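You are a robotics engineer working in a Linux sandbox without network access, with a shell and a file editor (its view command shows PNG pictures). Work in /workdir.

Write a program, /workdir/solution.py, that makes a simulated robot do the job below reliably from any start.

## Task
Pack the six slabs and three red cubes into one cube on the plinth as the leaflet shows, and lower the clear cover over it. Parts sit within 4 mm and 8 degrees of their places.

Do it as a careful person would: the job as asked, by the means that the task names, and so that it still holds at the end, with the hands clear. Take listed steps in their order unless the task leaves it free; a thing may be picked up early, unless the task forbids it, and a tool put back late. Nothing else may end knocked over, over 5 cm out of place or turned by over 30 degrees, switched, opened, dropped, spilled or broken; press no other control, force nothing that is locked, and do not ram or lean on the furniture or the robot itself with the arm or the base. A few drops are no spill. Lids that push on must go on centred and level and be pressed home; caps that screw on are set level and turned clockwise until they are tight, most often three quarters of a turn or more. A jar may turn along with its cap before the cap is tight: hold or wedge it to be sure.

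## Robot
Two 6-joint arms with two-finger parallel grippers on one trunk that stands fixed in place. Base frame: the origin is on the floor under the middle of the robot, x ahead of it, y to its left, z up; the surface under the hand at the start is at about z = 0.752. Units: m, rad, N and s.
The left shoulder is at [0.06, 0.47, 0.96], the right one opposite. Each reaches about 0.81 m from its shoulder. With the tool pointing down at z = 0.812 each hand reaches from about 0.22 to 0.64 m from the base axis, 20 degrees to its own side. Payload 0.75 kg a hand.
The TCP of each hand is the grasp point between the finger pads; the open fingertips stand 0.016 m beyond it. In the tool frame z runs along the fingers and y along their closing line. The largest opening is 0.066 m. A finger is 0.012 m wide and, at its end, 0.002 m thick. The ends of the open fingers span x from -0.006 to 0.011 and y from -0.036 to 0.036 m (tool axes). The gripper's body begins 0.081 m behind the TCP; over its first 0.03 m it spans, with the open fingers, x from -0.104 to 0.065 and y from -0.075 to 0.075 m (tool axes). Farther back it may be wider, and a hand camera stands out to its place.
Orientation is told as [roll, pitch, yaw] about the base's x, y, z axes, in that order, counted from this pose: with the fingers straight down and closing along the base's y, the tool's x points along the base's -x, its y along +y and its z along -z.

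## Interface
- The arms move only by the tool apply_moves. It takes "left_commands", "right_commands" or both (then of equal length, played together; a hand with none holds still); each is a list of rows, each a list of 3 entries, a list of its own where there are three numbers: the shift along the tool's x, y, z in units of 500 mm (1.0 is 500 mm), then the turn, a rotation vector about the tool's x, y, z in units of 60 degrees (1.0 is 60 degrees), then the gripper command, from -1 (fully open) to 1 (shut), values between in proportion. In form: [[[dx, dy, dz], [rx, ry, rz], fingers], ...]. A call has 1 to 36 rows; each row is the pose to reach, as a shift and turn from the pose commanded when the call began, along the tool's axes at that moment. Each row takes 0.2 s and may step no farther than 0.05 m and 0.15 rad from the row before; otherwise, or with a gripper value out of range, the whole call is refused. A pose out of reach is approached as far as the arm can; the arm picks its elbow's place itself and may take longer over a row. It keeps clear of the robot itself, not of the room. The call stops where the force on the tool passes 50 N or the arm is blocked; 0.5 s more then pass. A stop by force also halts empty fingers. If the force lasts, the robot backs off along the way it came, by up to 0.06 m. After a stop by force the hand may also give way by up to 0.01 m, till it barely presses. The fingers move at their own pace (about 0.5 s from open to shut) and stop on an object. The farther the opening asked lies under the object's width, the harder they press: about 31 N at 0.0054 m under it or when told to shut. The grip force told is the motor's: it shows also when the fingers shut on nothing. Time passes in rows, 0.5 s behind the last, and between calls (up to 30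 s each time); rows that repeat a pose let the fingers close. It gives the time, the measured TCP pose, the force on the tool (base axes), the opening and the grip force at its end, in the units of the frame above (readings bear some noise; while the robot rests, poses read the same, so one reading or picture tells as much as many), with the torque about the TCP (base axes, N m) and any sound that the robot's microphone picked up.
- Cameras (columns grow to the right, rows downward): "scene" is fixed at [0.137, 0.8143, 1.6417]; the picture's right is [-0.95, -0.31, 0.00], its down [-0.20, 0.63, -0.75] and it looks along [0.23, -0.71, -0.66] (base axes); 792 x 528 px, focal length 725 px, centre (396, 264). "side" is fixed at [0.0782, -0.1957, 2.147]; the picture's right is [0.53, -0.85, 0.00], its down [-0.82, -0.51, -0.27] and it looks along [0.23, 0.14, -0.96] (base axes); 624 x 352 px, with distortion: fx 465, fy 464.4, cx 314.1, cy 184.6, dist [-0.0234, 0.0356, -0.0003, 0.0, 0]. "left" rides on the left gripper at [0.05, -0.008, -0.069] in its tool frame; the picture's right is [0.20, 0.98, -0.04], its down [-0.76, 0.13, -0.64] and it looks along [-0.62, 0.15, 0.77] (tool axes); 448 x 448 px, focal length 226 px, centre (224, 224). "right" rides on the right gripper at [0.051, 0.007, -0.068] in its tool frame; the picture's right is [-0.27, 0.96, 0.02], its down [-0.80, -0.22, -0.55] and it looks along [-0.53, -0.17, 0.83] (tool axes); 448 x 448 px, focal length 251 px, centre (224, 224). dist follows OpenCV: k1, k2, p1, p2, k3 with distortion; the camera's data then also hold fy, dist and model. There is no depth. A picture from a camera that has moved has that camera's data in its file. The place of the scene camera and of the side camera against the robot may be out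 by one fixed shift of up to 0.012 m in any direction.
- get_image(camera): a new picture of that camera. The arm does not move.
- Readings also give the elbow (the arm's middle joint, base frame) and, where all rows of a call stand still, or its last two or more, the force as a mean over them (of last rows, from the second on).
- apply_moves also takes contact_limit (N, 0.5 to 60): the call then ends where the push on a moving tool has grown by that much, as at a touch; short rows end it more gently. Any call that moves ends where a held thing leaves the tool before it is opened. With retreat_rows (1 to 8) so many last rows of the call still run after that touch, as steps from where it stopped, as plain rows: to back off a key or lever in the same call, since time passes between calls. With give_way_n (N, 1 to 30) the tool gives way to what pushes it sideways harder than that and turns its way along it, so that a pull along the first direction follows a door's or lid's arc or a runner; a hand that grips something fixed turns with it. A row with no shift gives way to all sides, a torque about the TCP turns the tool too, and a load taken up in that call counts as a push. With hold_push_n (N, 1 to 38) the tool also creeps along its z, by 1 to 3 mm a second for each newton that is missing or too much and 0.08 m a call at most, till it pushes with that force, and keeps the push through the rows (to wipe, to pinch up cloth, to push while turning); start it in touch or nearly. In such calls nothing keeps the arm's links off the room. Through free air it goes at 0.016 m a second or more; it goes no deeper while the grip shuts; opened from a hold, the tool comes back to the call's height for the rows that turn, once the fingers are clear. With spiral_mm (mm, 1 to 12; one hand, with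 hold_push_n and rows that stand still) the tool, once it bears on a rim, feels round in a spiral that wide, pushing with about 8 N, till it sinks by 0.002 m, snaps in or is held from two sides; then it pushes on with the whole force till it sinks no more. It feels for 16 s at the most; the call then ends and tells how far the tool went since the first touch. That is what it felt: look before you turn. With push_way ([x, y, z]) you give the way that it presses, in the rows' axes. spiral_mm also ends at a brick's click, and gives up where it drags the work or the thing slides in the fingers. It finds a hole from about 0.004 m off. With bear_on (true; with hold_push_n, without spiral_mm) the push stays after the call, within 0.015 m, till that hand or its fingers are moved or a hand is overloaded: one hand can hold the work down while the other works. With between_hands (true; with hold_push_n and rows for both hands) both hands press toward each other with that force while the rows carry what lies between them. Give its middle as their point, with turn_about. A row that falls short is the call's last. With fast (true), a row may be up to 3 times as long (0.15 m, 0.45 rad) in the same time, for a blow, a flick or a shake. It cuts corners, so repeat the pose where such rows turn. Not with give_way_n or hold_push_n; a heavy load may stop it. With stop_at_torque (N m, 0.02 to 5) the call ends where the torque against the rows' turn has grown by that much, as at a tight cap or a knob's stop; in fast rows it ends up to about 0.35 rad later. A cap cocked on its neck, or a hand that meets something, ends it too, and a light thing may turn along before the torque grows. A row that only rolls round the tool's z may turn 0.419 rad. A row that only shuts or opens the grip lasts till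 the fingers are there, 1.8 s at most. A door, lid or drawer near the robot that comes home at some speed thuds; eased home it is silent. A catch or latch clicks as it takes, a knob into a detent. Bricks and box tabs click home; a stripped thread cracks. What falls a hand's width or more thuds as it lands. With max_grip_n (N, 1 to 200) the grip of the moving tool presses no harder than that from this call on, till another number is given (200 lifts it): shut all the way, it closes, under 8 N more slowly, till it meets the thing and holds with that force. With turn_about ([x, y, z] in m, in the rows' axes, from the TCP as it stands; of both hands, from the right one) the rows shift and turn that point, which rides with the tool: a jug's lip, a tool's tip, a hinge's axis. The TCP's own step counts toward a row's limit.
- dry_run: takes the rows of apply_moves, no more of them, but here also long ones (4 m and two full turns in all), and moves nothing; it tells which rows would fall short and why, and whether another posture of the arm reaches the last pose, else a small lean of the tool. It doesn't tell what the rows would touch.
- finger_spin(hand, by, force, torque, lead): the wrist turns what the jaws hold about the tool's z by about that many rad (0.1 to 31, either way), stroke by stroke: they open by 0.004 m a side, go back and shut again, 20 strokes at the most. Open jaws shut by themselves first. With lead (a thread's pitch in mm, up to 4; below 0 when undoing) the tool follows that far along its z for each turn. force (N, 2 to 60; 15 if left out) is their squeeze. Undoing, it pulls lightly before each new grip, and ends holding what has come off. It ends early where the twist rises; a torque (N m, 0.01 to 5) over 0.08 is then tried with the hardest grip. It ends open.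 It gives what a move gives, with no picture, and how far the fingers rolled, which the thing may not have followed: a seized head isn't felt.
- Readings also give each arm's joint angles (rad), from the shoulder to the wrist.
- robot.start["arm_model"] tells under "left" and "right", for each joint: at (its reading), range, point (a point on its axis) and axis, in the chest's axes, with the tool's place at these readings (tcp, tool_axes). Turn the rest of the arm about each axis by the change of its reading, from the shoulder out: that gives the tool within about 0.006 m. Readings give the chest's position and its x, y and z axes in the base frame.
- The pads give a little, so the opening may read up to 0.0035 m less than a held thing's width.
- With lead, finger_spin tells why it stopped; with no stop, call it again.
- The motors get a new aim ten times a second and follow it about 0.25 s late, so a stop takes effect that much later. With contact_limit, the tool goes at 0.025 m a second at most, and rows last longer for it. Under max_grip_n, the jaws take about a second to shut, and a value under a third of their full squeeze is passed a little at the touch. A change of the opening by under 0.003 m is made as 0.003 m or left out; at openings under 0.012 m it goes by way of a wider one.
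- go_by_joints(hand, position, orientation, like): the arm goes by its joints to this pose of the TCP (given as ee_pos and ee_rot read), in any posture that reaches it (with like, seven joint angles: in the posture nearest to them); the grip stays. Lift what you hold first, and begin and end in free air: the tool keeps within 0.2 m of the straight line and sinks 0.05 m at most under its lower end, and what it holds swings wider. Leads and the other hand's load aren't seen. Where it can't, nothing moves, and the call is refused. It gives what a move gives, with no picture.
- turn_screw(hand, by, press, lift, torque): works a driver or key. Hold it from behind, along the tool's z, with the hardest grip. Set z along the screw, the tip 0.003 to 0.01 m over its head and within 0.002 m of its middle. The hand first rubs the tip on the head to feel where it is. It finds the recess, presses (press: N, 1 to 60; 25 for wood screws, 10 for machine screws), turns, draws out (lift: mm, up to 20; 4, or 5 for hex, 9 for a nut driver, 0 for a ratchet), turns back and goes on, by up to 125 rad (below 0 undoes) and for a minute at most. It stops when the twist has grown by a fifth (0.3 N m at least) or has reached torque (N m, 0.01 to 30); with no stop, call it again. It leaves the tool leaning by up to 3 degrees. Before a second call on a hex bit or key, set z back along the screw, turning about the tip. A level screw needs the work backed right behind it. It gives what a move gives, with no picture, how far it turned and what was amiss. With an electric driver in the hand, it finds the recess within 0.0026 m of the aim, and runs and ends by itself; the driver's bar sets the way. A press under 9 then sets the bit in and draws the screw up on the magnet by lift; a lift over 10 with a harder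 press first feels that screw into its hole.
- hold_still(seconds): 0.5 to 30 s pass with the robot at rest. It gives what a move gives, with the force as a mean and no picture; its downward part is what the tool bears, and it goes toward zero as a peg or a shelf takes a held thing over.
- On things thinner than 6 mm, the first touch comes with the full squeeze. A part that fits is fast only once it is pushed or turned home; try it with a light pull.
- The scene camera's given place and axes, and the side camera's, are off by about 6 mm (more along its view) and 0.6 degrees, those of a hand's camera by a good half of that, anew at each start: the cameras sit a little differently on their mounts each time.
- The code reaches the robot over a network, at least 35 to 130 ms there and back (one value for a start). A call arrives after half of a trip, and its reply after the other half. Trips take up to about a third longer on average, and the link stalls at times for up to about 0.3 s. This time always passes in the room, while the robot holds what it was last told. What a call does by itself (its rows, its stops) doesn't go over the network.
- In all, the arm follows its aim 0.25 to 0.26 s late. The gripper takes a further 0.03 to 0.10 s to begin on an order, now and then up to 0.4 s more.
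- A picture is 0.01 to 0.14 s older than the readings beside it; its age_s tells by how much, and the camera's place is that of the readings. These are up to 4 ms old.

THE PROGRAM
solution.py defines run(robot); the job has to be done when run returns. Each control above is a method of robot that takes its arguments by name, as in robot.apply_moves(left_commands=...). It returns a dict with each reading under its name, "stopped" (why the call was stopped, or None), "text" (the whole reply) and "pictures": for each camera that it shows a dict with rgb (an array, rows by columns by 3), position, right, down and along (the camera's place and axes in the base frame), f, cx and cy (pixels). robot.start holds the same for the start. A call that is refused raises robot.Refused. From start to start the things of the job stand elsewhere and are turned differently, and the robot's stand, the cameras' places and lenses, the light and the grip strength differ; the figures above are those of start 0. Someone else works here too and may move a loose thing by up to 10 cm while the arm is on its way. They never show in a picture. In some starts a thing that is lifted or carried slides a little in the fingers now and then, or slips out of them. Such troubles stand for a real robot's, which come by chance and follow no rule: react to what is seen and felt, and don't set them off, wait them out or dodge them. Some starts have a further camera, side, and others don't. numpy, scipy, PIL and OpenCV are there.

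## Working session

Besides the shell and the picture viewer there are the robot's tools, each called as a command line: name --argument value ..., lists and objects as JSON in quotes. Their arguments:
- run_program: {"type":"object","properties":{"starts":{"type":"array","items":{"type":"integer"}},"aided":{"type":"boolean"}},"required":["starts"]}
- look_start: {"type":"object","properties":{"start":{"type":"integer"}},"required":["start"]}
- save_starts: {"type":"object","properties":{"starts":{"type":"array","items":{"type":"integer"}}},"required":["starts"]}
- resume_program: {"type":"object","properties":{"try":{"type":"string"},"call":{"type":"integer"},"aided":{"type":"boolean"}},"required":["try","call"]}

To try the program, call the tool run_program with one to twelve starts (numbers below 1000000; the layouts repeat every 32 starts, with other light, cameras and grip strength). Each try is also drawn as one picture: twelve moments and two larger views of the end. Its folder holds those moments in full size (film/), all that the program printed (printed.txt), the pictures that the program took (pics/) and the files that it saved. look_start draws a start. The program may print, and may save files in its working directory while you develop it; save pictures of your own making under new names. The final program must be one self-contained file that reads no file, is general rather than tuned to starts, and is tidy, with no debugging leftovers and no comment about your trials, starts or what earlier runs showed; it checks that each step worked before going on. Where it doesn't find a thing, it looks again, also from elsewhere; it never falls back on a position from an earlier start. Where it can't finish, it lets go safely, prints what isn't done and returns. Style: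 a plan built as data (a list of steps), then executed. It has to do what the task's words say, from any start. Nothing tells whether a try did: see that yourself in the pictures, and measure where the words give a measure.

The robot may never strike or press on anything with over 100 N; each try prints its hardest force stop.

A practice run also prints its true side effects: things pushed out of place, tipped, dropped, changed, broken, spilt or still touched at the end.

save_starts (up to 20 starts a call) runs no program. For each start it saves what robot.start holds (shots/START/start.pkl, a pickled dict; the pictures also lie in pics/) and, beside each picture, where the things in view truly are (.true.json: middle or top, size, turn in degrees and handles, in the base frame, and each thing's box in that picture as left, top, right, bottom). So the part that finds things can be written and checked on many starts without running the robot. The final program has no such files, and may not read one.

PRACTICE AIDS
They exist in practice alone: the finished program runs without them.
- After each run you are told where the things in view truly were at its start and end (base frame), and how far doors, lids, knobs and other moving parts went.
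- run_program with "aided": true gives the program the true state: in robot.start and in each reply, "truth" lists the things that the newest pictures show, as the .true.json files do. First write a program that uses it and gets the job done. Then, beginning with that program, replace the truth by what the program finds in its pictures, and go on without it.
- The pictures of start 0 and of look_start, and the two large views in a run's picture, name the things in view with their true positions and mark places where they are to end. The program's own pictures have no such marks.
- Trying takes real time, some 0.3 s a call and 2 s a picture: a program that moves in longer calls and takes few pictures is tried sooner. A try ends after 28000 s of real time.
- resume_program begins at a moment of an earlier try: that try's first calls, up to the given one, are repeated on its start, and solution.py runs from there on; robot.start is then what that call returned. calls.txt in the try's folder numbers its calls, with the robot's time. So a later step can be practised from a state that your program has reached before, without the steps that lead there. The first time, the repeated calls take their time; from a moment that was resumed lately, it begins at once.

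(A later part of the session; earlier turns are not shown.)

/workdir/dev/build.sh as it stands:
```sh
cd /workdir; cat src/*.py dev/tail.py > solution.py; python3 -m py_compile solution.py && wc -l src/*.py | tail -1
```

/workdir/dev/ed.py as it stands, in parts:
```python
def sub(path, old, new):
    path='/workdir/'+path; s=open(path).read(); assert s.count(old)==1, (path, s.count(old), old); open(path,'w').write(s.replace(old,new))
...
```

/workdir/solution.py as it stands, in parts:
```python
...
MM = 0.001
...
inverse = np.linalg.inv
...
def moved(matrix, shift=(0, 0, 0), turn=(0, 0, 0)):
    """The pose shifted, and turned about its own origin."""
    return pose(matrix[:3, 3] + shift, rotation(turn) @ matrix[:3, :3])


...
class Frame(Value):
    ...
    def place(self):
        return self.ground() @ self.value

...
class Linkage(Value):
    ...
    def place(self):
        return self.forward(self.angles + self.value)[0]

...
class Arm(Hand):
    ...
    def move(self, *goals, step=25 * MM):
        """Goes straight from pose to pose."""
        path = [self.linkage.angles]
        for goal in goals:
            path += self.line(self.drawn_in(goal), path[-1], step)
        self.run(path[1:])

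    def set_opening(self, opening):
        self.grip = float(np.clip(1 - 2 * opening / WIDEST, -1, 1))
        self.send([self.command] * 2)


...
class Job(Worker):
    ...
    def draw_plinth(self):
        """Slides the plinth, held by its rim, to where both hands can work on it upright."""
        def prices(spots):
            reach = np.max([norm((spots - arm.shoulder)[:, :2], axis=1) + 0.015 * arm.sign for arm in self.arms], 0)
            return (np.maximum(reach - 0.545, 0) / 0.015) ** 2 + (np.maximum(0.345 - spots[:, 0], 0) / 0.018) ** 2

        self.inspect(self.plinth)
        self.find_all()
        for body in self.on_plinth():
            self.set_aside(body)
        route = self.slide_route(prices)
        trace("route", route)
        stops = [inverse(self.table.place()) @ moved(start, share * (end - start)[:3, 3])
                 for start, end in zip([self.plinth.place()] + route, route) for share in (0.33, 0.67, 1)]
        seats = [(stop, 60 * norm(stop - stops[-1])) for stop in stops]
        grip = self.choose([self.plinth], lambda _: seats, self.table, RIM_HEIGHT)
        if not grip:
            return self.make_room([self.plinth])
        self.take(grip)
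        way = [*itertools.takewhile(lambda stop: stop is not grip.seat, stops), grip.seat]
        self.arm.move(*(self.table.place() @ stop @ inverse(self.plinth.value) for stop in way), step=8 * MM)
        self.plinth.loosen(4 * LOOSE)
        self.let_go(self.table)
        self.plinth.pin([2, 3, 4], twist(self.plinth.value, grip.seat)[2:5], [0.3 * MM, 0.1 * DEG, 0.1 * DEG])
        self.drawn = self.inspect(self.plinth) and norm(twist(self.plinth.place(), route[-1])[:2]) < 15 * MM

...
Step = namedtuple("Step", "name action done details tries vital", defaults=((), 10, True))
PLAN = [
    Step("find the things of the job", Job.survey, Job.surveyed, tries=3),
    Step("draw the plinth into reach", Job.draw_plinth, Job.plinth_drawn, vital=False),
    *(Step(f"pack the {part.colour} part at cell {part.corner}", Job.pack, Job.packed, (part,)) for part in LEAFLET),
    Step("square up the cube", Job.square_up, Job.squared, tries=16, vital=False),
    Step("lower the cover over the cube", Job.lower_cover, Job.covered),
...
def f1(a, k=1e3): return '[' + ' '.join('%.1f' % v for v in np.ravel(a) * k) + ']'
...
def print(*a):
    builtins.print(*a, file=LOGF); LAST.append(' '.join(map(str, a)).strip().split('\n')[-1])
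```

```bash
cd /workdir && for r in runs/020_* runs/022_* runs/024_* runs/025_*; do echo "$(basename $r): $(grep '^  route' $r/trace.txt | sed 's/  route //' | awk '{print $1,$2,"->",$5,$6}' | tr '\n' ' ') | $(grep TRUE $r/trace.txt | head -1 | cut -c1-22)"; done
```

```text
020_start134: [459.7 64.4] -> [339.7 16.4]  |   TRUE [348.0 10.0] 
020_start136: [532.9 -24.0] -> [340.9 18.0]  |   TRUE [353.0 7.0] 
020_start138: [436.5 -16.1] -> [340.5 19.9]  |   TRUE [350.0 19.0] cr
020_start139: [512.4 96.1] -> [344.4 18.1] [459.4 101.3] -> [345.4 17.3]  |   TRUE [352.0 23.0] cr
020_start140: [408.1 -32.8] -> [342.1 15.2]  |   TRUE [345.0 11.0] cr
020_start141: [498.6 -52.8] -> [306.6 -4.8]  |   TRUE [309.0 -12.0] 
020_start142: [404.8 25.3] -> [344.8 19.3]  |   TRUE [357.0 20.0] cr
020_start160: [478.8 -10.0] -> [340.8 20.0]  |   TRUE [353.0 24.0] cr
020_start161: [482.7 -15.5] -> [338.7 14.5]  |   TRUE [348.0 5.0] cr[
020_start163: [407.1 -41.7] -> [341.1 18.3]  |   TRUE [353.0 15.0] cr
022_start16: [514.1 9.2] -> [340.1 15.2]  |   TRUE [341.0 17.0] cr
022_start162: [394.3 45.8] -> [334.3 27.8]  |   TRUE [342.0 24.0] cr
022_start164: [455.5 67.2] -> [341.5 19.2]  |   TRUE [351.0 22.0] cr
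022_start165: [494.0 -53.4] -> [326.0 -11.4]  |   TRUE [335.0 -16.0] c
022_start167: [461.0 21.2] -> [341.0 15.2]  |   TRUE [351.0 17.0] cr
022_start17: [468.9 -41.2] -> [330.9 6.8]  |   TRUE [335.0 4.0] cr[
022_start18: [454.5 -11.2] -> [340.5 18.8]  |   TRUE [350.0 12.0] cr
022_start19: [490.1 -109.5] -> [340.1 16.5] [362.0 9.6] -> [338.0 15.6]  |   TRUE [349.0 15.0] cr
022_start20: [471.8 9.8] -> [339.8 15.8] [354.8 13.0] -> [342.8 19.0]  |   TRUE [470.0 14.0] 
022_start21: [502.6 38.5] -> [328.6 32.5]  |   TRUE [334.0 41.0] 
024_start197: [495.2 -54.0] -> [327.2 -12.0] [362.0 -24.8] -> [326.0 -12.8]  |   TRUE [334.0 -19.0] c
024_start200: [534.5 -23.5] -> [342.5 18.5] [357.4 14.2] -> [339.4 20.2]  |   TRUE [345.0 8.0] cr[
024_start201: [492.3 -41.0] -> [330.3 13.0] [344.8 -1.5] -> [332.8 10.5]  |   TRUE [343.0 5.0] cr[
024_start202: [435.6 -16.4] -> [339.6 19.6]  |   TRUE [350.0 19.0] cr
024_start203: [513.0 96.0] -> [345.0 18.0] [364.4 22.2] -> [340.4 16.2]  |   TRUE [342.0 21.0] cr
024_start51: [490.1 -110.4] -> [340.1 15.6] [354.6 10.1] -> [342.6 16.1]  |   TRUE [351.0 15.0] cr
024_start52: [471.4 9.8] -> [339.4 15.8] [525.1 -20.3] -> [339.1 15.7]  |   TRUE [341.0 16.0] 
024_start53: [502.6 38.1] -> [328.6 32.1]  |   TRUE [335.0 36.0] 
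025_start224: [479.2 -9.4] -> [341.2 20.6] [370.1 16.1] -> [340.1 16.1]  |   TRUE [353.0 15.0] cr
025_start225: [482.4 -16.3] -> [344.4 19.7]  |   TRUE [350.0 11.0] cr
025_start227: [405.6 -42.6] -> [339.6 17.4] [356.5 11.5] -> [338.5 17.5]  |   TRUE [352.0 15.0] cr
025_start231: [461.8 20.8] -> [341.8 14.8]  |   TRUE [356.0 8.0] cr[
025_start233: [493.4 -40.3] -> [331.4 13.7] [342.3 2.6] -> [330.3 8.6]  |   TRUE [340.0 4.0] cr[
025_start237: [499.0 -52.0] -> [307.0 -4.0]  |   TRUE [308.0 -12.0] c
025_start238: [405.4 26.1] -> [339.4 20.1]  |   TRUE [356.0 16.0] cr
025_start239: [518.9 13.8] -> [344.9 19.8] [485.2 7.5] -> [341.2 19.5] [361.5 -0.8] -> [343.5 17.2] [288.2 49.7] -> [342.2 19.7] [315.5 31.3] -> [339.5 19.3] [319.2 29.3] -> [343.2 17.3] [322.3 27.8] -> [340.3 15.8] [326.7 23.0] -> [338.7 17.0]  |   TRUE [519.0 11.0] 
025_start51: [489.6 -110.8] -> [339.6 15.2]  |   TRUE [352.0 15.0] cr
025_start52: [470.9 9.9] -> [344.9 15.9]  |   TRUE [470.0 14.0] 
```

```bash
cd /workdir; for r in 020_start141 025_start237 022_start165 022_start17; do echo $r; grep -e shove -e SEEN runs/$r/trace.txt | tail -16 | cut -c1-110 | awk '/SEEN/{print $1,$2,$3} /shove/{print}' ; done
```

```text
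020_start141
SEEN [313.1 -16.3]
SEEN [313.2 -15.7]
SEEN [312.2 -15.3]
SEEN [313.4 -15.7]
SEEN [313.8 -16.4]
   shove left cover [  8.5 -60.4  -0. ] -0.32229167615547094 0.012 [  5.5 -41.9 -90.6]
SEEN [321.2 -71.3]
   shove left cover [36.7  4.9 -0. ] 0.024173021703208585 0.024 [ 25.7   3.3 -96.6]
SEEN [347.6 -67.8]
   shove left cover [60.6  7.3  0. ] 0.8119375359093883 0.012 [ 41.9   5.7 -90.6]
SEEN [397.9 -61.4]
   shove right cover [60.5  7.8  0. ] 0.2912764187260617 0.012 [ 41.9   5.8 -90.6]
SEEN [452.2 -53.3]
   shove right cover [54.4  8.   0. ] -0.6691991430199951 0.012 [ 41.9   5.7 -90.6]
SEEN [500.2 -46.3]
SEEN [500.1 -46.4]
025_start237
SEEN [309.2 -12.1]
SEEN [309.5 -12.2]
   shove left green [ 3.1  0.4 -0. ] -0.011509574855172434 0.015 [ 33.8   4.6 -94. ]
SEEN [309.3 -12.6]
SEEN [309.3 -12.2]
   shove left cover [  7.9 -60.5  -0. ] 0.24483013801421424 0.012 [  5.6 -41.9 -90.6]
SEEN [316.7 -69.8]
   shove left cover [36.7  4.7  0. ] 0.3567425121637078 0.024 [ 25.6   3.5 -96.6]
SEEN [344.0 -65.8]
   shove right cover [60.5  7.6  0. ] 0.5100742179259671 0.012 [ 41.9   5.7 -90.6]
SEEN [399.7 -57.7]
   shove right cover [60.5  8.1  0. ] 0.06647832028415196 0.012 [ 41.9   5.6 -90.6]
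SEEN [455.3 -50.1]
   shove right cover [48.6  6.5  0. ] 0.04535338757929706 0.012 [ 41.9   5.5 -90.6]
SEEN [498.7 -44.1]
SEEN [498.6 -44.3]
022_start165
SEEN [343.8 -18.6]
SEEN [344.0 -18.9]
SEEN [344.1 -19.3]
SEEN [346.0 -23.2]
SEEN [346.0 -22.4]
SEEN [346.4 -23.1]
SEEN [346.2 -23.0]
SEEN [346.4 -23.5]
SEEN [346.5 -22.9]
   shove right cover [ 59.9 -11.3  -0. ] -1.896897784214026 0.012 [ 41.3  -9.2 -90.6]
SEEN [402.0 -34.4]
   shove right cover [ 59.7 -12.6  -0. ] -0.6780018138850449 0.012 [ 41.2  -9.3 -90.6]
SEEN [455.6 -45.8]
   shove right cover [ 47.9 -10.2   0. ] -0.5528264111659054 0.012 [ 41.2  -9.3 -90.6]
SEEN [496.5 -54.8]
SEEN [496.2 -54.7]
022_start17
SEEN [341.7 -1.9]
SEEN [342.1 -3.2]
SEEN [342.2 -2.2]
SEEN [342.1 -2.4]
SEEN [342.2 -2.4]
SEEN [342.2 -3.3]
   shove left cream [ 1.6 -0.6 -0. ] -0.8399584611813902 0.015 [ 60.  -22.4 -76.8]
SEEN [342.2 -3.4]
SEEN [342.2 -2.8]
   shove right cover [ 34.7 -12.8  -0. ] 1.836971993027897 0.024 [ 40.1 -13.3 -90.6]
SEEN [369.5 -11.6]
   shove right cover [ 58.1 -18.6  -0. ] -0.6758496243758444 0.012 [ 40.1 -13.4 -90.6]
SEEN [418.9 -27.6]
   shove right cover [ 58.  -18.8  -0. ] -0.4750099683746569 0.012 [ 40.1 -13.4 -90.6]
SEEN [467.8 -43.4]
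SEEN [467.8 -43.0]
```

```bash
cd /workdir && cp -r src src_025 && cat dev/ed.py && python3 - <<'EOF'
import sys; sys.path.insert(0,'dev')
from ed import *
sub(J,"""            return (np.maximum(reach - 0.545, 0) / 0.015) ** 2 + (np.maximum(0.345 - spots[:, 0], 0) / 0.018) ** 2
""","""            return (np.maximum(reach - 0.549, 0) / 0.015) ** 2 + (np.maximum(0.352 - spots[:, 0], 0) / 0.018) ** 2
""")
sub(J,"""        self.arm.move(*(self.table.place() @ stop @ inverse(self.plinth.value) for stop in way), step=8 * MM)
""","""        self.arm.drag([self.table.place() @ stop @ inverse(self.plinth.value) for stop in way])
""")
sub(A,"""    def set_opening(self, opening):
""","""    def drag(self, goals):
        \"\"\"Goes along poses against friction, and then on by as much as the hand trails.\"\"\"
        self.move(*goals, step=8 * MM)
        self.move(moved(goals[-1], (goals[-1] - self.tool.place())[:3, 3] * (X + Y)), step=8 * MM)

    def set_opening(self, opening):
""")
EOF
bash dev/build.sh; cat >> solution.py <<'EOF'
def report(job):
    print('  NOW', f1(job.plinth.place()[:2, 3])); job.rep = True
PLAN[2:] = [Step('report', report, lambda job: hasattr(job, 'rep'))]
EOF
```

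```text
def sub(path, old, new):
    path='/workdir/'+path; s=open(path).read(); assert s.count(old)==1, (path, s.count(old), old); open(path,'w').write(s.replace(old,new))
def cut(path,a,b,new):
    path='/workdir/'+path; s=open(path).read(); i=s.index(a); j=s.index(b,i); open(path,'w').write(s[:i]+new+s[j:])
G,B,V,A,W,J=['src/'+n+'.py' for n in 'a_geometry b_belief c_vision d_arm e_worker f_job'.split()]
 1872 total
```

run_program --starts '[239,224,203,197]' --aided true

```text
start 239: the program ran to its end; ended at 284 s after 186 calls; force stops 0; side effects: none; picture: runs/027_start239/film.png
truly, at the start (base frame, m): 
truly, at the end (base frame, m): 
truly, parts that move: sliding lid of the secret box slides from 0 (shut) to 71 (open) mm: 0 at the start, 0 to 0 on the way, 0 at the end
done 49 299MB The cube is packed and covered.

start 224: the program ran to its end; ended at 186 s after 122 calls; force stops 0; side effects: none; picture: runs/027_start224/film.png
truly, at the start (base frame, m): cube puzzle plinth middle [0.483, -0.007, 0.764], turned -95.0 degrees; cream slab middle [0.491, -0.121, 0.773], turned -77.0 degrees; red cube middle [0.435, 0.195, 0.775], turned 65.0 degrees; red cube middle [0.431, 0.13, 0.775], turned -50.0 degrees; green slab middle [0.608, 0.157, 0.787], turned -92.0 degrees; blue slab middle [0.505, 0.229, 0.787], turned 69.0 degrees; cream slab middle [0.424, -0.233, 0.775], turned 77.0 degrees; green slab middle [0.591, 0.075, 0.787], turned 173.0 degrees; blue slab middle [0.434, 0.257, 0.787], turned 52.0 degrees; red cube middle [0.607, 0.213, 0.775], turned 166.0 degrees; clear cover middle [0.519, -0.256, 0.815], turned 85.0 degrees; purple parts board middle [0.485, -0.215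, 0.758], turned -92.0 degrees; purple parts board middle [0.515, 0.165, 0.758], turned -101.0 degrees; ell-shaped cube piece middle [0.505, 0.33, 0.763], turned -46.0 degrees; small corner cube piece middle [0.473, 0.406, 0.763], turned -59.0 degrees; left-screw cube piece middle [0.576, 0.301, 0.771], turned 122.0 degrees
truly, at the end (base frame, m): cube puzzle plinth middle [0.357, 0.016, 0.764], turned -99.0 degrees; cream slab middle [0.491, -0.121, 0.773], turned -77.0 degrees; red cube middle [0.435, 0.195, 0.775], turned 65.0 degrees; red cube middle [0.431, 0.13, 0.775], turned -50.0 degrees; green slab middle [0.608, 0.157, 0.787], turned -92.0 degrees; blue slab middle [0.505, 0.229, 0.787], turned 69.0 degrees; cream slab middle [0.424, -0.233, 0.775], turned 77.0 degrees; green slab middle [0.591, 0.075, 0.787], turned 173.0 degrees; blue slab middle [0.434, 0.257, 0.787], turned 52.0 degrees; red cube middle [0.607, 0.213, 0.775], turned 166.0 degrees; clear cover middle [0.519, -0.256, 0.815], turned 85.0 degrees; small corner cube piece middle [0.473, 0.406, 0.763], turned -59.0 degrees; zigzag cube piece middle [0.488, 0.51, 0.763], turned -148.0 degrees; ell-shaped cube piece middle [0.505, 0.33, 0.763], turned -46.0 degrees; cherry puzzle frame middle [0.555, -0.409, 0.789], turned -8.0 degrees; teal small triangle middle [0.471, 0.603, 0.766], turned -82.0 degrees
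done 30 296MB The cube is packed and covered.

start 203: the program ran to its end; ended at 168 s after 95 calls; force stops 0; side effects: none; picture: runs/027_start203/film.png
truly, at the start (base frame, m): cube puzzle plinth middle [0.506, 0.101, 0.765], turned -178.0 degrees; cream slab middle [0.494, -0.01, 0.775], turned -13.0 degrees; red cube middle [0.548, 0.328, 0.775], turned -160.0 degrees; red cube middle [0.416, 0.39, 0.765], turned 28.0 degrees; green slab middle [0.501, 0.316, 0.787], turned 151.0 degrees; blue slab middle [0.596, 0.242, 0.787], turned 146.0 degrees; cream slab middle [0.404, -0.141, 0.775], turned 11.0 degrees; green slab middle [0.438, 0.306, 0.787], turned -106.0 degrees; blue slab middle [0.587, 0.298, 0.787], turned -25.0 degrees; red cube middle [0.501, 0.222, 0.775], turned 113.0 degrees; clear cover middle [0.548, -0.122, 0.812], turned 164.0 degrees; purple parts board middle [0.513, -0.098, 0.758], turned -107.0 degrees; purple parts board middle [0.514, 0.288, 0.758], turned -103.0 degrees; ell-shaped cube piece middle [0.469, 0.465, 0.764], turned -85.0 degrees; left-screw cube piece middle [0.542, 0.444, 0.772], turned 83.0 degrees; small corner cube piece middle [0.437, 0.546, 0.764], turned -73.0 degrees
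truly, at the end (base frame, m): cube puzzle plinth middle [0.357, 0.022, 0.765], turned -177.0 degrees; cream slab middle [0.494, -0.01, 0.775], turned -13.0 degrees; red cube middle [0.548, 0.328, 0.775], turned -160.0 degrees; red cube middle [0.416, 0.39, 0.765], turned 28.0 degrees; green slab middle [0.501, 0.316, 0.787], turned 151.0 degrees; blue slab middle [0.596, 0.242, 0.787], turned 146.0 degrees; cream slab middle [0.404, -0.141, 0.775], turned 11.0 degrees; green slab middle [0.438, 0.306, 0.787], turned -106.0 degrees; blue slab middle [0.587, 0.298, 0.787], turned -25.0 degrees; red cube middle [0.501, 0.222, 0.775], turned 113.0 degrees; clear cover middle [0.548, -0.122, 0.812], turned 164.0 degrees; ell-shaped cube piece middle [0.469, 0.465, 0.764], turned -85.0 degrees; small corner cube piece middle [0.437, 0.546, 0.764], turned -73.0 degrees; code card middle [0.48, -0.437, 0.754], turned -82.0 degrees; timer dial middle [0.485, -0.587, 0.801], turned to 0.0 degrees (shut 0.0, open 355.0); timer middle [0.485, -0.587, 0.77], turned -105.0 degrees
truly, parts that move: timer dial turns from 0 (shut) to 355 (open) degrees: 0 at the start, 0 to 0 on the way, 0 at the end
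done 21 294MB The cube is packed and covered.

start 197: the program ran to its end; ended at 194 s after 115 calls; force stops 0; side effects: none; picture: runs/027_start197/film.png
truly, at the start (base frame, m): cube puzzle plinth middle [0.491, -0.054, 0.755], turned -13.0 degrees; cream slab middle [0.387, -0.199, 0.766], turned 81.0 degrees; red cube middle [0.387, 0.15, 0.766], turned -161.0 degrees; red cube middle [0.369, 0.097, 0.766], turned -58.0 degrees; green slab middle [0.553, 0.113, 0.777], turned 53.0 degrees; blue slab middle [0.455, 0.183, 0.777], turned -67.0 degrees; cream slab middle [0.387, -0.29, 0.766], turned 117.0 degrees; green slab middle [0.524, 0.042, 0.777], turned -24.0 degrees; blue slab middle [0.451, 0.123, 0.777], turned 5.0 degrees; red cube middle [0.452, 0.064, 0.766], turned 131.0 degrees; clear cover middle [0.511, -0.191, 0.803], turned 124.0 degrees; purple parts board middle [0.464, -0.239, 0.749], turned -91.0 degrees; purple parts board middle [0.468, 0.116, 0.749], turned -101.0 degrees; ell-shaped cube piece middle [0.42, 0.288, 0.763], turned -98.0 degrees; left-screw cube piece middle [0.492, 0.269, 0.762], turned 161.0 degrees; cherry puzzle frame middle [0.515, -0.445, 0.779], turned -5.0 degrees
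truly, at the end (base frame, m): cube puzzle plinth middle [0.328, -0.009, 0.755], turned -17.0 degrees; cream slab middle [0.387, -0.199, 0.766], turned 81.0 degrees; red cube middle [0.387, 0.15, 0.766], turned -161.0 degrees; red cube middle [0.369, 0.097, 0.766], turned -58.0 degrees; green slab middle [0.553, 0.113, 0.777], turned 53.0 degrees; blue slab middle [0.455, 0.183, 0.777], turned -67.0 degrees; cream slab middle [0.387, -0.29, 0.766], turned 117.0 degrees; green slab middle [0.524, 0.042, 0.777], turned -24.0 degrees; blue slab middle [0.451, 0.123, 0.777], turned 5.0 degrees; red cube middle [0.452, 0.064, 0.766], turned 131.0 degrees; clear cover middle [0.511, -0.191, 0.803], turned 124.0 degrees; zigzag cube piece middle [0.392, 0.443, 0.754], turned -45.0 degrees; small corner cube piece middle [0.38, 0.378, 0.753], turned -103.0 degrees; teal small triangle middle [0.369, 0.558, 0.748], turned -78.0 degrees; tee-shaped cube piece middle [0.471, 0.472, 0.754], turned -34.0 degrees; ell-shaped cube piece middle [0.42, 0.288, 0.763], turned -98.0 degrees
done 26 302MB The cube is packed and covered.
```

```bash
cd /workdir && for r in runs/027_*; do echo $r; grep -e route -e NOW -e Setback -e ' grip ' $r/trace.txt | cut -c1-130; done
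```

```text
runs/027_start197
  route [495.1 -54.1] [333.1 -12.1] [333.1 -12.1]
  grip right plinth [495.1 -54.1 755.6] lean 0 0 w [17.7 31.7] cost 0.0
  route [359.1 -21.0] [329.1 -9.0] [329.1 -9.0]
  grip right plinth [359.1 -21.0 755.0] lean 0 0 w [17.7 31.7] cost 0.0
  NOW [331.4 -8.4]
runs/027_start203
  route [513.1 96.2] [393.1 72.2] [351.1 18.2]
  grip left plinth [513.1 96.2 765.2] lean 0 -0 w [18.1 32.1] cost 0.0
  NOW [363.4 18.7]
runs/027_start224
  route [479.0 -9.4] [347.0 20.6] [347.0 20.6]
  grip right plinth [479.0 -9.4 762.2] lean 10 -10 w [19.2 33.2] cost 0.1
  route [368.8 17.2] [350.8 17.2] [350.8 17.2]
  grip right plinth [368.8 17.2 762.9] lean 0 0 w [19.2 33.2] cost 0.0
  NOW [352.8 14.4]
runs/027_start239
  route [518.9 14.0] [350.9 20.0] [350.9 20.0]
  grip right plinth [518.9 14.0 756.5] lean 18 18 w [19.9 33.9] cost 0.6
Setback in 'draw the plinth into reach': stopped in row 13 (right hand): the held thing left the tool; the commanded pose is now t
  route [488.3 8.9] [350.3 14.9] [350.3 14.9]
  grip right plinth [488.3 8.9 754.5] lean 10 10 w [19.9 33.9] cost 0.3
Setback in 'draw the plinth into reach': stopped in row 16 (right hand): the held thing left the tool; the commanded pose is now t
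  route [438.8 -0.6] [348.8 17.4] [348.8 17.4]
  grip right plinth [438.8 -0.6 753.8] lean 0 0 w [19.9 33.9] cost 0.0
  route [372.9 18.0] [348.9 18.0] [348.9 18.0]
  grip right plinth [372.9 18.0 754.2] lean 0 0 w [19.9 33.9] cost 0.0
  NOW [357.2 13.2]
```

```bash
cd /workdir && bash dev/build.sh; df -h /workdir | tail -1; du -sh runs
```

```text
 1872 total
/dev/vda        252G  2.4G   79G   3% /
745M	runs
```

run_program --starts '[239,240,241,242,243,244,245,258,260,262,266,268]' --aided true

```text
start 239: the program ran to its end; ended at 1165 s after 819 calls; force stops 0; side effects: none; picture: runs/028_start239/film.png
truly, at the start (base frame, m): 
truly, at the end (base frame, m): 
truly, parts that move: sliding lid of the secret box slides from 0 (shut) to 71 (open) mm: 0 at the start, 0 to 0 on the way, 0 at the end
done 271 390MB The cube is packed and covered.

start 240: the program ran to its end; ended at 836 s after 587 calls; force stops 0; side effects: none; picture: runs/028_start240/film.png
truly, at the start (base frame, m): cube puzzle plinth middle [0.511, 0.015, 0.756], turned 78.0 degrees; cream slab middle [0.461, -0.149, 0.767], turned -30.0 degrees; red cube middle [0.414, 0.288, 0.767], turned -5.0 degrees; red cube middle [0.618, 0.202, 0.756], turned -143.0 degrees; green slab middle [0.534, 0.239, 0.778], turned 85.0 degrees; blue slab middle [0.401, 0.206, 0.778], turned 7.0 degrees; cream slab middle [0.462, -0.23, 0.767], turned -150.0 degrees; green slab middle [0.566, 0.14, 0.778], turned -45.0 degrees; blue slab middle [0.47, 0.217, 0.778], turned 4.0 degrees; red cube middle [0.48, 0.115, 0.756], turned 143.0 degrees; clear cover middle [0.564, -0.163, 0.803], turned 92.0 degrees; purple parts board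 middle [0.501, 0.212, 0.75], turned -99.0 degrees; ell-shaped cube piece middle [0.461, 0.368, 0.754], turned -67.0 degrees; left-screw cube piece middle [0.543, 0.352, 0.763], turned 88.0 degrees; small corner cube piece middle [0.413, 0.438, 0.755], turned -84.0 degrees; three-way cube piece middle [0.607, 0.367, 0.763], turned -67.0 degrees
truly, at the end (base frame, m): 
done 199 324MB The cube is packed and covered.

start 241: the program ran to its end; ended at 834 s after 595 calls; force stops 0; side effects: none; picture: runs/028_start241/film.png
truly, at the start (base frame, m): cube puzzle plinth middle [0.464, -0.036, 0.752], turned -108.0 degrees; cream slab middle [0.418, -0.152, 0.763], turned -16.0 degrees; red cube middle [0.429, 0.172, 0.763], turned -10.0 degrees; red cube middle [0.421, 0.088, 0.763], turned 81.0 degrees; green slab middle [0.586, 0.173, 0.774], turned -81.0 degrees; blue slab middle [0.527, 0.208, 0.774], turned -87.0 degrees; cream slab middle [0.416, -0.238, 0.763], turned 44.0 degrees; green slab middle [0.499, 0.171, 0.774], turned -122.0 degrees; blue slab middle [0.568, 0.091, 0.774], turned -101.0 degrees; red cube middle [0.474, 0.076, 0.763], turned -141.0 degrees; clear cover middle [0.526, -0.213, 0.8], turned 179.0 degrees; purple parts board middle [0.502, 0.146, 0.746], turned -85.0 degrees; purple parts board middle [0.471, -0.246, 0.746], turned -117.0 degrees; ell-shaped cube piece middle [0.509, 0.294, 0.75], turned -130.0 degrees; small corner cube piece middle [0.47, 0.372, 0.75], turned -94.0 degrees; left-screw cube piece middle [0.569, 0.278, 0.759], turned 87.0 degrees
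truly, at the end (base frame, m): cube puzzle plinth middle [0.453, -0.027, 0.752], turned -107.0 degrees; cream slab middle [0.461, -0.042, 0.771], turned 163.0 degrees; red cube middle [0.454, -0.027, 0.795], turned 163.0 degrees; red cube middle [0.425, -0.042, 0.771], turned -107.0 degrees; green slab middle [0.472, -0.008, 0.783], turned 163.0 degrees; blue slab middle [0.435, -0.009, 0.783], turned -17.0 degrees; cream slab middle [0.446, -0.013, 0.818], turned -17.0 degrees; green slab middle [0.436, -0.046, 0.806], turned 163.0 degrees; blue slab middle [0.473, -0.045, 0.806], turned -17.0 degrees; red cube middle [0.483, -0.012, 0.818], turned -107.0 degrees; clear cover middle [0.454, -0.027, 0.812], turned 73.0 degrees; cherry puzzle frame middle [0.508, -0.44, 0.776], turned -12.0 degrees; upper cherry bar middle [0.507, -0.444, 0.765], turned 33.0 degrees; lower cherry bar middle [0.507, -0.444, 0.765], turned -57.0 degrees; small corner cube piece middle [0.47, 0.372, 0.75], turned -94.0 degrees; zigzag cube piece middle [0.494, 0.456, 0.75], turned 118.0 degrees
done 202 335MB The cube is packed and covered.

start 242: the program ran to its end; ended at 839 s after 611 calls; force stops 0; side effects: none; picture: runs/028_start242/film.png
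truly, at the start (base frame, m): cube puzzle plinth middle [0.457, -0.012, 0.763], turned -59.0 degrees; cream slab middle [0.47, -0.158, 0.774], turned 6.0 degrees; red cube middle [0.404, 0.204, 0.774], turned 71.0 degrees; red cube middle [0.64, 0.155, 0.763], turned -79.0 degrees; green slab middle [0.509, 0.178, 0.786], turned -168.0 degrees; blue slab middle [0.469, 0.232, 0.786], turned 48.0 degrees; cream slab middle [0.493, -0.286, 0.774], turned -62.0 degrees; green slab middle [0.577, 0.257, 0.786], turned 30.0 degrees; blue slab middle [0.41, 0.134, 0.786], turned 24.0 degrees; red cube middle [0.57, 0.209, 0.774], turned 132.0 degrees; clear cover middle [0.588, -0.214, 0.813], turned -84.0 degrees; purple parts board middle [0.494, 0.17, 0.757], turned -76.0 degrees; ell-shaped cube piece middle [0.464, 0.33, 0.761], turned -118.0 degrees; left-screw cube piece middle [0.532, 0.316, 0.771], turned 108.0 degrees; purple parts board middle [0.535, -0.207, 0.757], turned -83.0 degrees; small corner cube piece middle [0.41, 0.415, 0.762], turned -30.0 degrees
truly, at the end (base frame, m): cube puzzle plinth middle [0.462, -0.012, 0.763], turned -59.0 degrees; cream slab middle [0.479, -0.017, 0.783], turned -59.0 degrees; red cube middle [0.454, -0.045, 0.783], turned -149.0 degrees; red cube middle [0.472, 0.02, 0.831], turned 121.0 degrees; green slab middle [0.461, 0.014, 0.795], turned -149.0 degrees; blue slab middle [0.49, -0.011, 0.819], turned 31.0 degrees; cream slab middle [0.447, -0.008, 0.831], turned 31.0 degrees; green slab middle [0.465, -0.039, 0.819], turned 31.0 degrees; blue slab middle [0.436, -0.014, 0.795], turned -149.0 degrees; red cube middle [0.463, -0.013, 0.807], turned -59.0 degrees; clear cover middle [0.462, -0.012, 0.826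], turned 30.0 degrees; small corner cube piece middle [0.41, 0.415, 0.762], turned -30.0 degrees; zigzag cube piece middle [0.424, 0.506, 0.761], turned -114.0 degrees; ell-shaped cube piece middle [0.464, 0.33, 0.761], turned -118.0 degrees; teal small triangle middle [0.394, 0.599, 0.756], turned -75.0 degrees; tee-shaped cube piece middle [0.507, 0.496, 0.761], turned 34.0 degrees
done 205 326MB The cube is packed and covered.

start 243: the program ran to its end; ended at 1222 s after 649 calls; force stops 0; side effects: none; picture: runs/028_start243/film.png
truly, at the start (base frame, m): cube puzzle plinth middle [0.49, -0.107, 0.756], turned -86.0 degrees; cream slab middle [0.44, -0.283, 0.767], turned -74.0 degrees; red cube middle [0.649, 0.124, 0.767], turned -32.0 degrees; red cube middle [0.425, 0.135, 0.756], turned -137.0 degrees; green slab middle [0.554, 0.155, 0.779], turned -63.0 degrees; blue slab middle [0.612, 0.102, 0.779], turned 35.0 degrees; cream slab middle [0.435, -0.362, 0.767], turned 99.0 degrees; green slab middle [0.593, 0.015, 0.779], turned 154.0 degrees; blue slab middle [0.519, 0.114, 0.779], turned 162.0 degrees; red cube middle [0.5, 0.182, 0.767], turned 117.0 degrees; clear cover middle [0.526, -0.262, 0.806], turned -175.0 degrees; purple small triangle middle [0.493, 0.69, 0.749], turned -13.0 degrees; yellow square middle [0.486, 0.615, 0.749], turned -53.0 degrees; teal small triangle middle [0.488, 0.54, 0.748], turned -83.0 degrees; blue large triangle middle [0.598, 0.694, 0.749], turned -90.0 degrees; purple parts board middle [0.513, -0.292, 0.75], turned -83.0 degrees
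truly, at the end (base frame, m): cube puzzle plinth middle [0.49, -0.107, 0.756], turned -86.0 degrees; cream slab middle [0.44, -0.283, 0.767], turned -74.0 degrees; red cube middle [0.649, 0.124, 0.767], turned -32.0 degrees; red cube middle [0.425, 0.135, 0.756], turned -137.0 degrees; green slab middle [0.554, 0.155, 0.779], turned -63.0 degrees; blue slab middle [0.612, 0.102, 0.779], turned 35.0 degrees; cream slab middle [0.435, -0.362, 0.767], turned 99.0 degrees; green slab middle [0.593, 0.015, 0.779], turned 154.0 degrees; blue slab middle [0.519, 0.114, 0.779], turned 162.0 degrees; red cube middle [0.5, 0.182, 0.767], turned 117.0 degrees; clear cover middle [0.526, -0.262, 0.806], turned -175.0 degrees; zigzag cube piece middle [0.486, 0.444, 0.755], turned -65.0 degrees; small corner cube piece middle [0.478, 0.351, 0.754], turned -91.0 degrees; cherry puzzle frame middle [0.535, -0.474, 0.781], turned -10.0 degrees; teal small triangle middle [0.488, 0.54, 0.748], turned -83.0 degrees; upper cherry bar middle [0.534, -0.478, 0.769], turned 35.0 degrees
done 194 333MB Not done: find the things of the job; draw the plinth into reach; pack the cream part at cell (1, 0, 0); pack the red part at cell (0, 0, 0); pack the

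start 244: the program ran to its end; ended at 787 s after 593 calls; force stops 0; side effects: none; picture: runs/028_start244/film.png
truly, at the start (base frame, m): cube puzzle plinth middle [0.47, 0.014, 0.755], turned -99.0 degrees; cream slab middle [0.424, -0.101, 0.762], turned -35.0 degrees; red cube middle [0.424, 0.251, 0.766], turned -156.0 degrees; red cube middle [0.589, 0.182, 0.766], turned -74.0 degrees; green slab middle [0.487, 0.268, 0.778], turned -75.0 degrees; blue slab middle [0.578, 0.24, 0.778], turned 167.0 degrees; cream slab middle [0.376, -0.218, 0.761], turned -101.0 degrees; green slab middle [0.558, 0.118, 0.767], turned 177.0 degrees; blue slab middle [0.409, 0.185, 0.778], turned -167.0 degrees; red cube middle [0.498, 0.143, 0.766], turned -94.0 degrees; clear cover middle [0.545, -0.21, 0.804], turned 69.0 degrees; purple parts board middle [0.496, -0.19, 0.748], turned -83.0 degrees; cherry puzzle frame middle [0.517, -0.373, 0.779], turned -9.0 degrees; upper cherry bar middle [0.516, -0.377, 0.767], turned 36.0 degrees; lower cherry bar middle [0.516, -0.377, 0.767], turned -54.0 degrees; block cube leaflet middle [0.72, -0.077, 0.875], turned -92.0 degrees
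truly, at the end (base frame, m): 
done 209 342MB The cube is packed and covered.

start 245: the program ran to its end; ended at 253 s after 171 calls; force stops 0; side effects: cube unit1 is still touched; picture: runs/028_start245/film.png
truly, at the start (base frame, m): cube puzzle plinth middle [0.5, 0.036, 0.759], turned 77.0 degrees; cream slab middle [0.398, -0.053, 0.77], turned -137.0 degrees; red cube middle [0.384, 0.35, 0.759], turned -146.0 degrees; red cube middle [0.434, 0.212, 0.77], turned -47.0 degrees; green slab middle [0.488, 0.308, 0.782], turned -168.0 degrees; blue slab middle [0.547, 0.273, 0.782], turned -141.0 degrees; cream slab middle [0.365, -0.124, 0.77], turned -34.0 degrees; green slab middle [0.547, 0.205, 0.782], turned 53.0 degrees; blue slab middle [0.502, 0.25, 0.782], turned 87.0 degrees; red cube middle [0.434, 0.32, 0.77], turned -83.0 degrees; clear cover middle [0.459, -0.151, 0.807], turned 177.0 degrees; purple parts board middle [0.442, -0.136, 0.753], turned -117.0 degrees; ell-shaped cube piece middle [0.437, 0.409, 0.777], turned -19.0 degrees; purple parts board middle [0.488, 0.257, 0.753], turned -107.0 degrees; left-screw cube piece middle [0.513, 0.398, 0.767], turned 135.0 degrees; cherry puzzle frame middle [0.484, -0.324, 0.783], turned -9.0 degrees
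truly, at the end (base frame, m): cube puzzle plinth middle [0.33, 0.022, 0.759], turned 79.0 degrees; cream slab middle [0.398, -0.053, 0.77], turned -137.0 degrees; red cube middle [0.384, 0.35, 0.759], turned -146.0 degrees; red cube middle [0.264, -0.096, 0.796], turned 180.0 degrees; green slab middle [0.488, 0.308, 0.782], turned -168.0 degrees; blue slab middle [0.547, 0.272, 0.782], turned -141.0 degrees; cream slab middle [0.34, 0.007, 0.778], turned -101.0 degrees; green slab middle [0.547, 0.205, 0.782], turned 53.0 degrees; blue slab middle [0.502, 0.25, 0.782], turned 87.0 degrees; red cube middle [0.434, 0.32, 0.77], turned -83.0 degrees; clear cover middle [0.459, -0.151, 0.807], turned 177.0 degrees; purple parts board middle [0.442, -0.136, 0.753], turned -117.0 degrees; code card middle [0.41, -0.482, 0.749], turned -85.0 degrees; cherry puzzle frame middle [0.484, -0.324, 0.783], turned -9.0 degrees; timer dial middle [0.408, -0.632, 0.795], turned to 0.0 degrees (shut 0.0, open 355.0); upper cherry bar middle [0.483, -0.328, 0.771], turned 36.0 degrees
truly, parts that move: timer dial turns from 0 (shut) to 355 (open) degrees: 0 at the start, 0 to 0 on the way, 0 at the end; sliding lid of the secret box slides from 0 (shut) to 68 (open) mm: 0 at the start, 0 to 0 on the way, 0 at the end
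done 50 308MB TypeError: unsupported operand type(s) for -: 'NoneType' and 'float'

start 258: the program ran to its end; ended at 721 s after 541 calls; force stops 0; side effects: none; picture: runs/028_start258/film.png
truly, at the start (base frame, m): cube puzzle plinth middle [0.392, 0.046, 0.769], turned -13.0 degrees; cream slab middle [0.398, -0.078, 0.78], turned 71.0 degrees; red cube middle [0.604, 0.28, 0.78], turned -28.0 degrees; red cube middle [0.397, 0.21, 0.769], turned -166.0 degrees; green slab middle [0.532, 0.211, 0.791], turned 10.0 degrees; blue slab middle [0.454, 0.225, 0.791], turned -22.0 degrees; cream slab middle [0.414, -0.226, 0.78], turned -6.0 degrees; green slab middle [0.602, 0.208, 0.791], turned -127.0 degrees; blue slab middle [0.452, 0.293, 0.791], turned 157.0 degrees; red cube middle [0.427, 0.147, 0.78], turned -172.0 degrees; clear cover middle [0.509, -0.189, 0.817], turned -141.0 degrees; purple parts board middle [0.427, -0.146, 0.763], turned -58.0 degrees; purple parts board middle [0.514, 0.221, 0.763], turned -99.0 degrees; ell-shaped cube piece middle [0.472, 0.389, 0.768], turned -72.0 degrees; cherry puzzle frame middle [0.503, -0.35, 0.795], turned -11.0 degrees; upper cherry bar middle [0.502, -0.354, 0.782], turned 34.0 degrees
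truly, at the end (base frame, m): cube puzzle plinth middle [0.357, 0.023, 0.769], turned -14.0 degrees; cream slab middle [0.348, 0.036, 0.836], turned 75.0 degrees; red cube middle [0.386, 0.038, 0.836], turned -105.0 degrees; red cube middle [0.357, 0.022, 0.813], turned -14.0 degrees; green slab middle [0.375, 0.042, 0.801], turned -14.0 degrees; blue slab middle [0.337, 0.04, 0.801], turned 166.0 degrees; cream slab middle [0.366, 0.008, 0.789], turned -14.0 degrees; green slab middle [0.34, 0.002, 0.824], turned 165.0 degrees; blue slab middle [0.377, 0.004, 0.824], turned 165.0 degrees; red cube middle [0.329, 0.005, 0.789], turned -14.0 degrees; clear cover middle [0.357, 0.023, 0.831], turned 166.0 degrees; small corner cube piece middle [0.452, 0.472, 0.778], turned -135.0 degrees; code card middle [0.424, -0.506, 0.759], turned -87.0 degrees; ell-shaped cube piece middle [0.472, 0.389, 0.768], turned -72.0 degrees; cherry puzzle frame middle [0.503, -0.35, 0.795], turned -11.0 degrees; upper cherry bar middle [0.502, -0.354, 0.782], turned 34.0 degrees
done 199 315MB The cube is packed and covered.

start 260: the program ran to its end; ended at 913 s after 642 calls; force stops 0; side effects: none; picture: runs/028_start260/film.png
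truly, at the start (base frame, m): cube puzzle plinth middle [0.454, 0.068, 0.755], turned 67.0 degrees; cream slab middle [0.422, -0.088, 0.765], turned 50.0 degrees; red cube middle [0.553, 0.284, 0.765], turned 8.0 degrees; red cube middle [0.492, 0.312, 0.765], turned 74.0 degrees; green slab middle [0.595, 0.271, 0.777], turned 105.0 degrees; blue slab middle [0.415, 0.254, 0.777], turned -3.0 degrees; cream slab middle [0.467, -0.157, 0.765], turned -117.0 degrees; green slab middle [0.596, 0.182, 0.777], turned -75.0 degrees; blue slab middle [0.509, 0.261, 0.777], turned -170.0 degrees; red cube middle [0.415, 0.199, 0.765], turned -65.0 degrees; clear cover middle [0.566, -0.164, 0.803], turned 97.0 degrees; purple parts board middle [0.519, -0.135, 0.748], turned -88.0 degrees; purple parts board middle [0.51, 0.238, 0.748], turned -103.0 degrees; ell-shaped cube piece middle [0.454, 0.403, 0.754], turned -58.0 degrees; cherry puzzle frame middle [0.574, -0.328, 0.779], turned -4.0 degrees; upper cherry bar middle [0.573, -0.332, 0.767], turned 41.0 degrees
truly, at the end (base frame, m): cube puzzle plinth middle [0.439, 0.069, 0.755], turned 68.0 degrees; cream slab middle [0.433, 0.085, 0.821], turned -22.0 degrees; red cube middle [0.44, 0.07, 0.798], turned 158.0 degrees; red cube middle [0.47, 0.082, 0.821], turned -112.0 degrees; green slab middle [0.459, 0.087, 0.786], turned -22.0 degrees; blue slab middle [0.457, 0.05, 0.809], turned -22.0 degrees; cream slab middle [0.446, 0.055, 0.774], turned 68.0 degrees; green slab middle [0.42, 0.052, 0.809], turned 158.0 degrees; blue slab middle [0.423, 0.089, 0.786], turned 158.0 degrees; red cube middle [0.409, 0.057, 0.774], turned -22.0 degrees; clear cover middle [0.44, 0.07, 0.816], turned 68.0 degrees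; small corner cube piece middle [0.421, 0.485, 0.754], turned -70.0 degrees; ell-shaped cube piece middle [0.454, 0.403, 0.754], turned -58.0 degrees; zigzag cube piece middle [0.433, 0.577, 0.754], turned -104.0 degrees; code card middle [0.514, -0.491, 0.745], turned -80.0 degrees; left-screw cube piece middle [0.549, 0.366, 0.765], turned 22.0 degrees
truly, parts that move: timer dial turns from 0 (shut) to 355 (open) degrees: 0 at the start, 0 to 0 on the way, 0 at the end
done 216 357MB The cube is packed and covered.

start 262: the program ran to its end; ended at 800 s after 592 calls; force stops 0; side effects: none; picture: runs/028_start262/film.png
truly, at the start (base frame, m): 
truly, at the end (base frame, m): 
done 198 310MB The cube is packed and covered.

start 266: the program ran to its end; ended at 877 s after 671 calls; force stops 0; side effects: none; picture: runs/028_start266/film.png
truly, at the start (base frame, m): cube puzzle plinth middle [0.442, -0.015, 0.763], turned -48.0 degrees; cream slab middle [0.428, -0.148, 0.774], turned -179.0 degrees; red cube middle [0.461, 0.233, 0.774], turned 138.0 degrees; red cube middle [0.43, 0.175, 0.774], turned -75.0 degrees; green slab middle [0.613, 0.197, 0.785], turned -17.0 degrees; blue slab middle [0.538, 0.221, 0.785], turned -145.0 degrees; cream slab middle [0.384, -0.24, 0.769], turned -152.0 degrees; green slab middle [0.5, 0.13, 0.785], turned 43.0 degrees; blue slab middle [0.551, 0.082, 0.785], turned 77.0 degrees; red cube middle [0.585, 0.152, 0.774], turned 147.0 degrees; clear cover middle [0.542, -0.209, 0.81], turned -54.0 degrees; purple parts board middle [0.509, -0.195, 0.757], turned -92.0 degrees; yellow square middle [0.512, 0.69, 0.756], turned -56.0 degrees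; purple small triangle middle [0.522, 0.765, 0.756], turned -16.0 degrees; teal small triangle middle [0.502, 0.615, 0.756], turned -86.0 degrees; cherry puzzle frame middle [0.515, -0.4, 0.788], turned -12.0 degrees
truly, at the end (base frame, m): cube puzzle plinth middle [0.421, 0.01, 0.763], turned -48.0 degrees; cream slab middle [0.421, -0.006, 0.782], turned -48.0 degrees; red cube middle [0.39, 0.012, 0.782], turned 132.0 degrees; red cube middle [0.422, 0.01, 0.804], turned -138.0 degrees; green slab middle [0.397, 0.003, 0.816], turned 132.0 degrees; blue slab middle [0.415, 0.035, 0.793], turned 132.0 degrees; cream slab middle [0.422, 0.026, 0.827], turned 42.0 degrees; green slab middle [0.446, 0.017, 0.793], turned 132.0 degrees; blue slab middle [0.429, -0.014, 0.816], turned 132.0 degrees; red cube middle [0.454, 0.009, 0.827], turned 132.0 degrees; clear cover middle [0.421, 0.011, 0.822], turned -137.0 degrees; cherry puzzle frame middle [0.515, -0.4, 0.788], turned -12.0 degrees; code card middle [0.434, -0.554, 0.753], turned -88.0 degrees; upper cherry bar middle [0.514, -0.404, 0.776], turned 33.0 degrees; lower cherry bar middle [0.514, -0.404, 0.776], turned -57.0 degrees; small corner cube piece middle [0.502, 0.42, 0.761], turned -75.0 degrees
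done 232 373MB The cube is packed and covered.

start 268: the program ran to its end; ended at 831 s after 636 calls; force stops 0; side effects: none; picture: runs/028_start268/film.png
truly, at the start (base frame, m): cube puzzle plinth middle [0.404, -0.031, 0.754], turned 2.0 degrees; cream slab middle [0.398, -0.191, 0.765], turned 161.0 degrees; red cube middle [0.427, 0.197, 0.765], turned 37.0 degrees; red cube middle [0.436, 0.14, 0.765], turned -80.0 degrees; green slab middle [0.6, 0.206, 0.776], turned -66.0 degrees; blue slab middle [0.509, 0.212, 0.776], turned 17.0 degrees; cream slab middle [0.367, -0.259, 0.765], turned -121.0 degrees; green slab middle [0.576, 0.137, 0.776], turned -160.0 degrees; blue slab middle [0.488, 0.131, 0.776], turned 83.0 degrees; red cube middle [0.476, 0.092, 0.765], turned 93.0 degrees; clear cover middle [0.517, -0.188, 0.801], turned 152.0 degrees; purple parts board middle [0.46, -0.226, 0.748], turned -104.0 degrees; yellow square middle [0.456, 0.665, 0.747], turned -55.0 degrees; purple small triangle middle [0.474, 0.738, 0.747], turned 165.0 degrees; cherry puzzle frame middle [0.471, -0.424, 0.778], turned -12.0 degrees; upper cherry bar middle [0.47, -0.428, 0.767], turned 33.0 degrees
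truly, at the end (base frame, m): cube puzzle plinth middle [0.378, -0.019, 0.754], turned -4.0 degrees; cream slab middle [0.389, -0.032, 0.773], turned -4.0 degrees; red cube middle [0.403, 0.001, 0.818], turned 176.0 degrees; red cube middle [0.378, -0.02, 0.795], turned 86.0 degrees; green slab middle [0.391, 0.002, 0.784], turned 176.0 degrees; blue slab middle [0.4, -0.033, 0.807], turned 176.0 degrees; cream slab middle [0.368, -0.008, 0.818], turned 176.0 degrees; green slab middle [0.366, -0.042, 0.807], turned 176.0 degrees; blue slab middle [0.356, -0.007, 0.784], turned 176.0 degrees; red cube middle [0.354, -0.041, 0.773], turned 176.0 degrees; clear cover middle [0.378, -0.02, 0.813], turned 86.0 degrees; small corner cube piece middle [0.431, 0.409, 0.764], turned 129.0 degrees; cherry puzzle frame middle [0.471, -0.424, 0.778], turned -12.0 degrees; upper cherry bar middle [0.47, -0.428, 0.767], turned 33.0 degrees; lower cherry bar middle [0.47, -0.428, 0.767], turned -57.0 degrees; zigzag cube piece middle [0.449, 0.495, 0.753], turned -82.0 degrees
done 220 365MB The cube is packed and covered.
```

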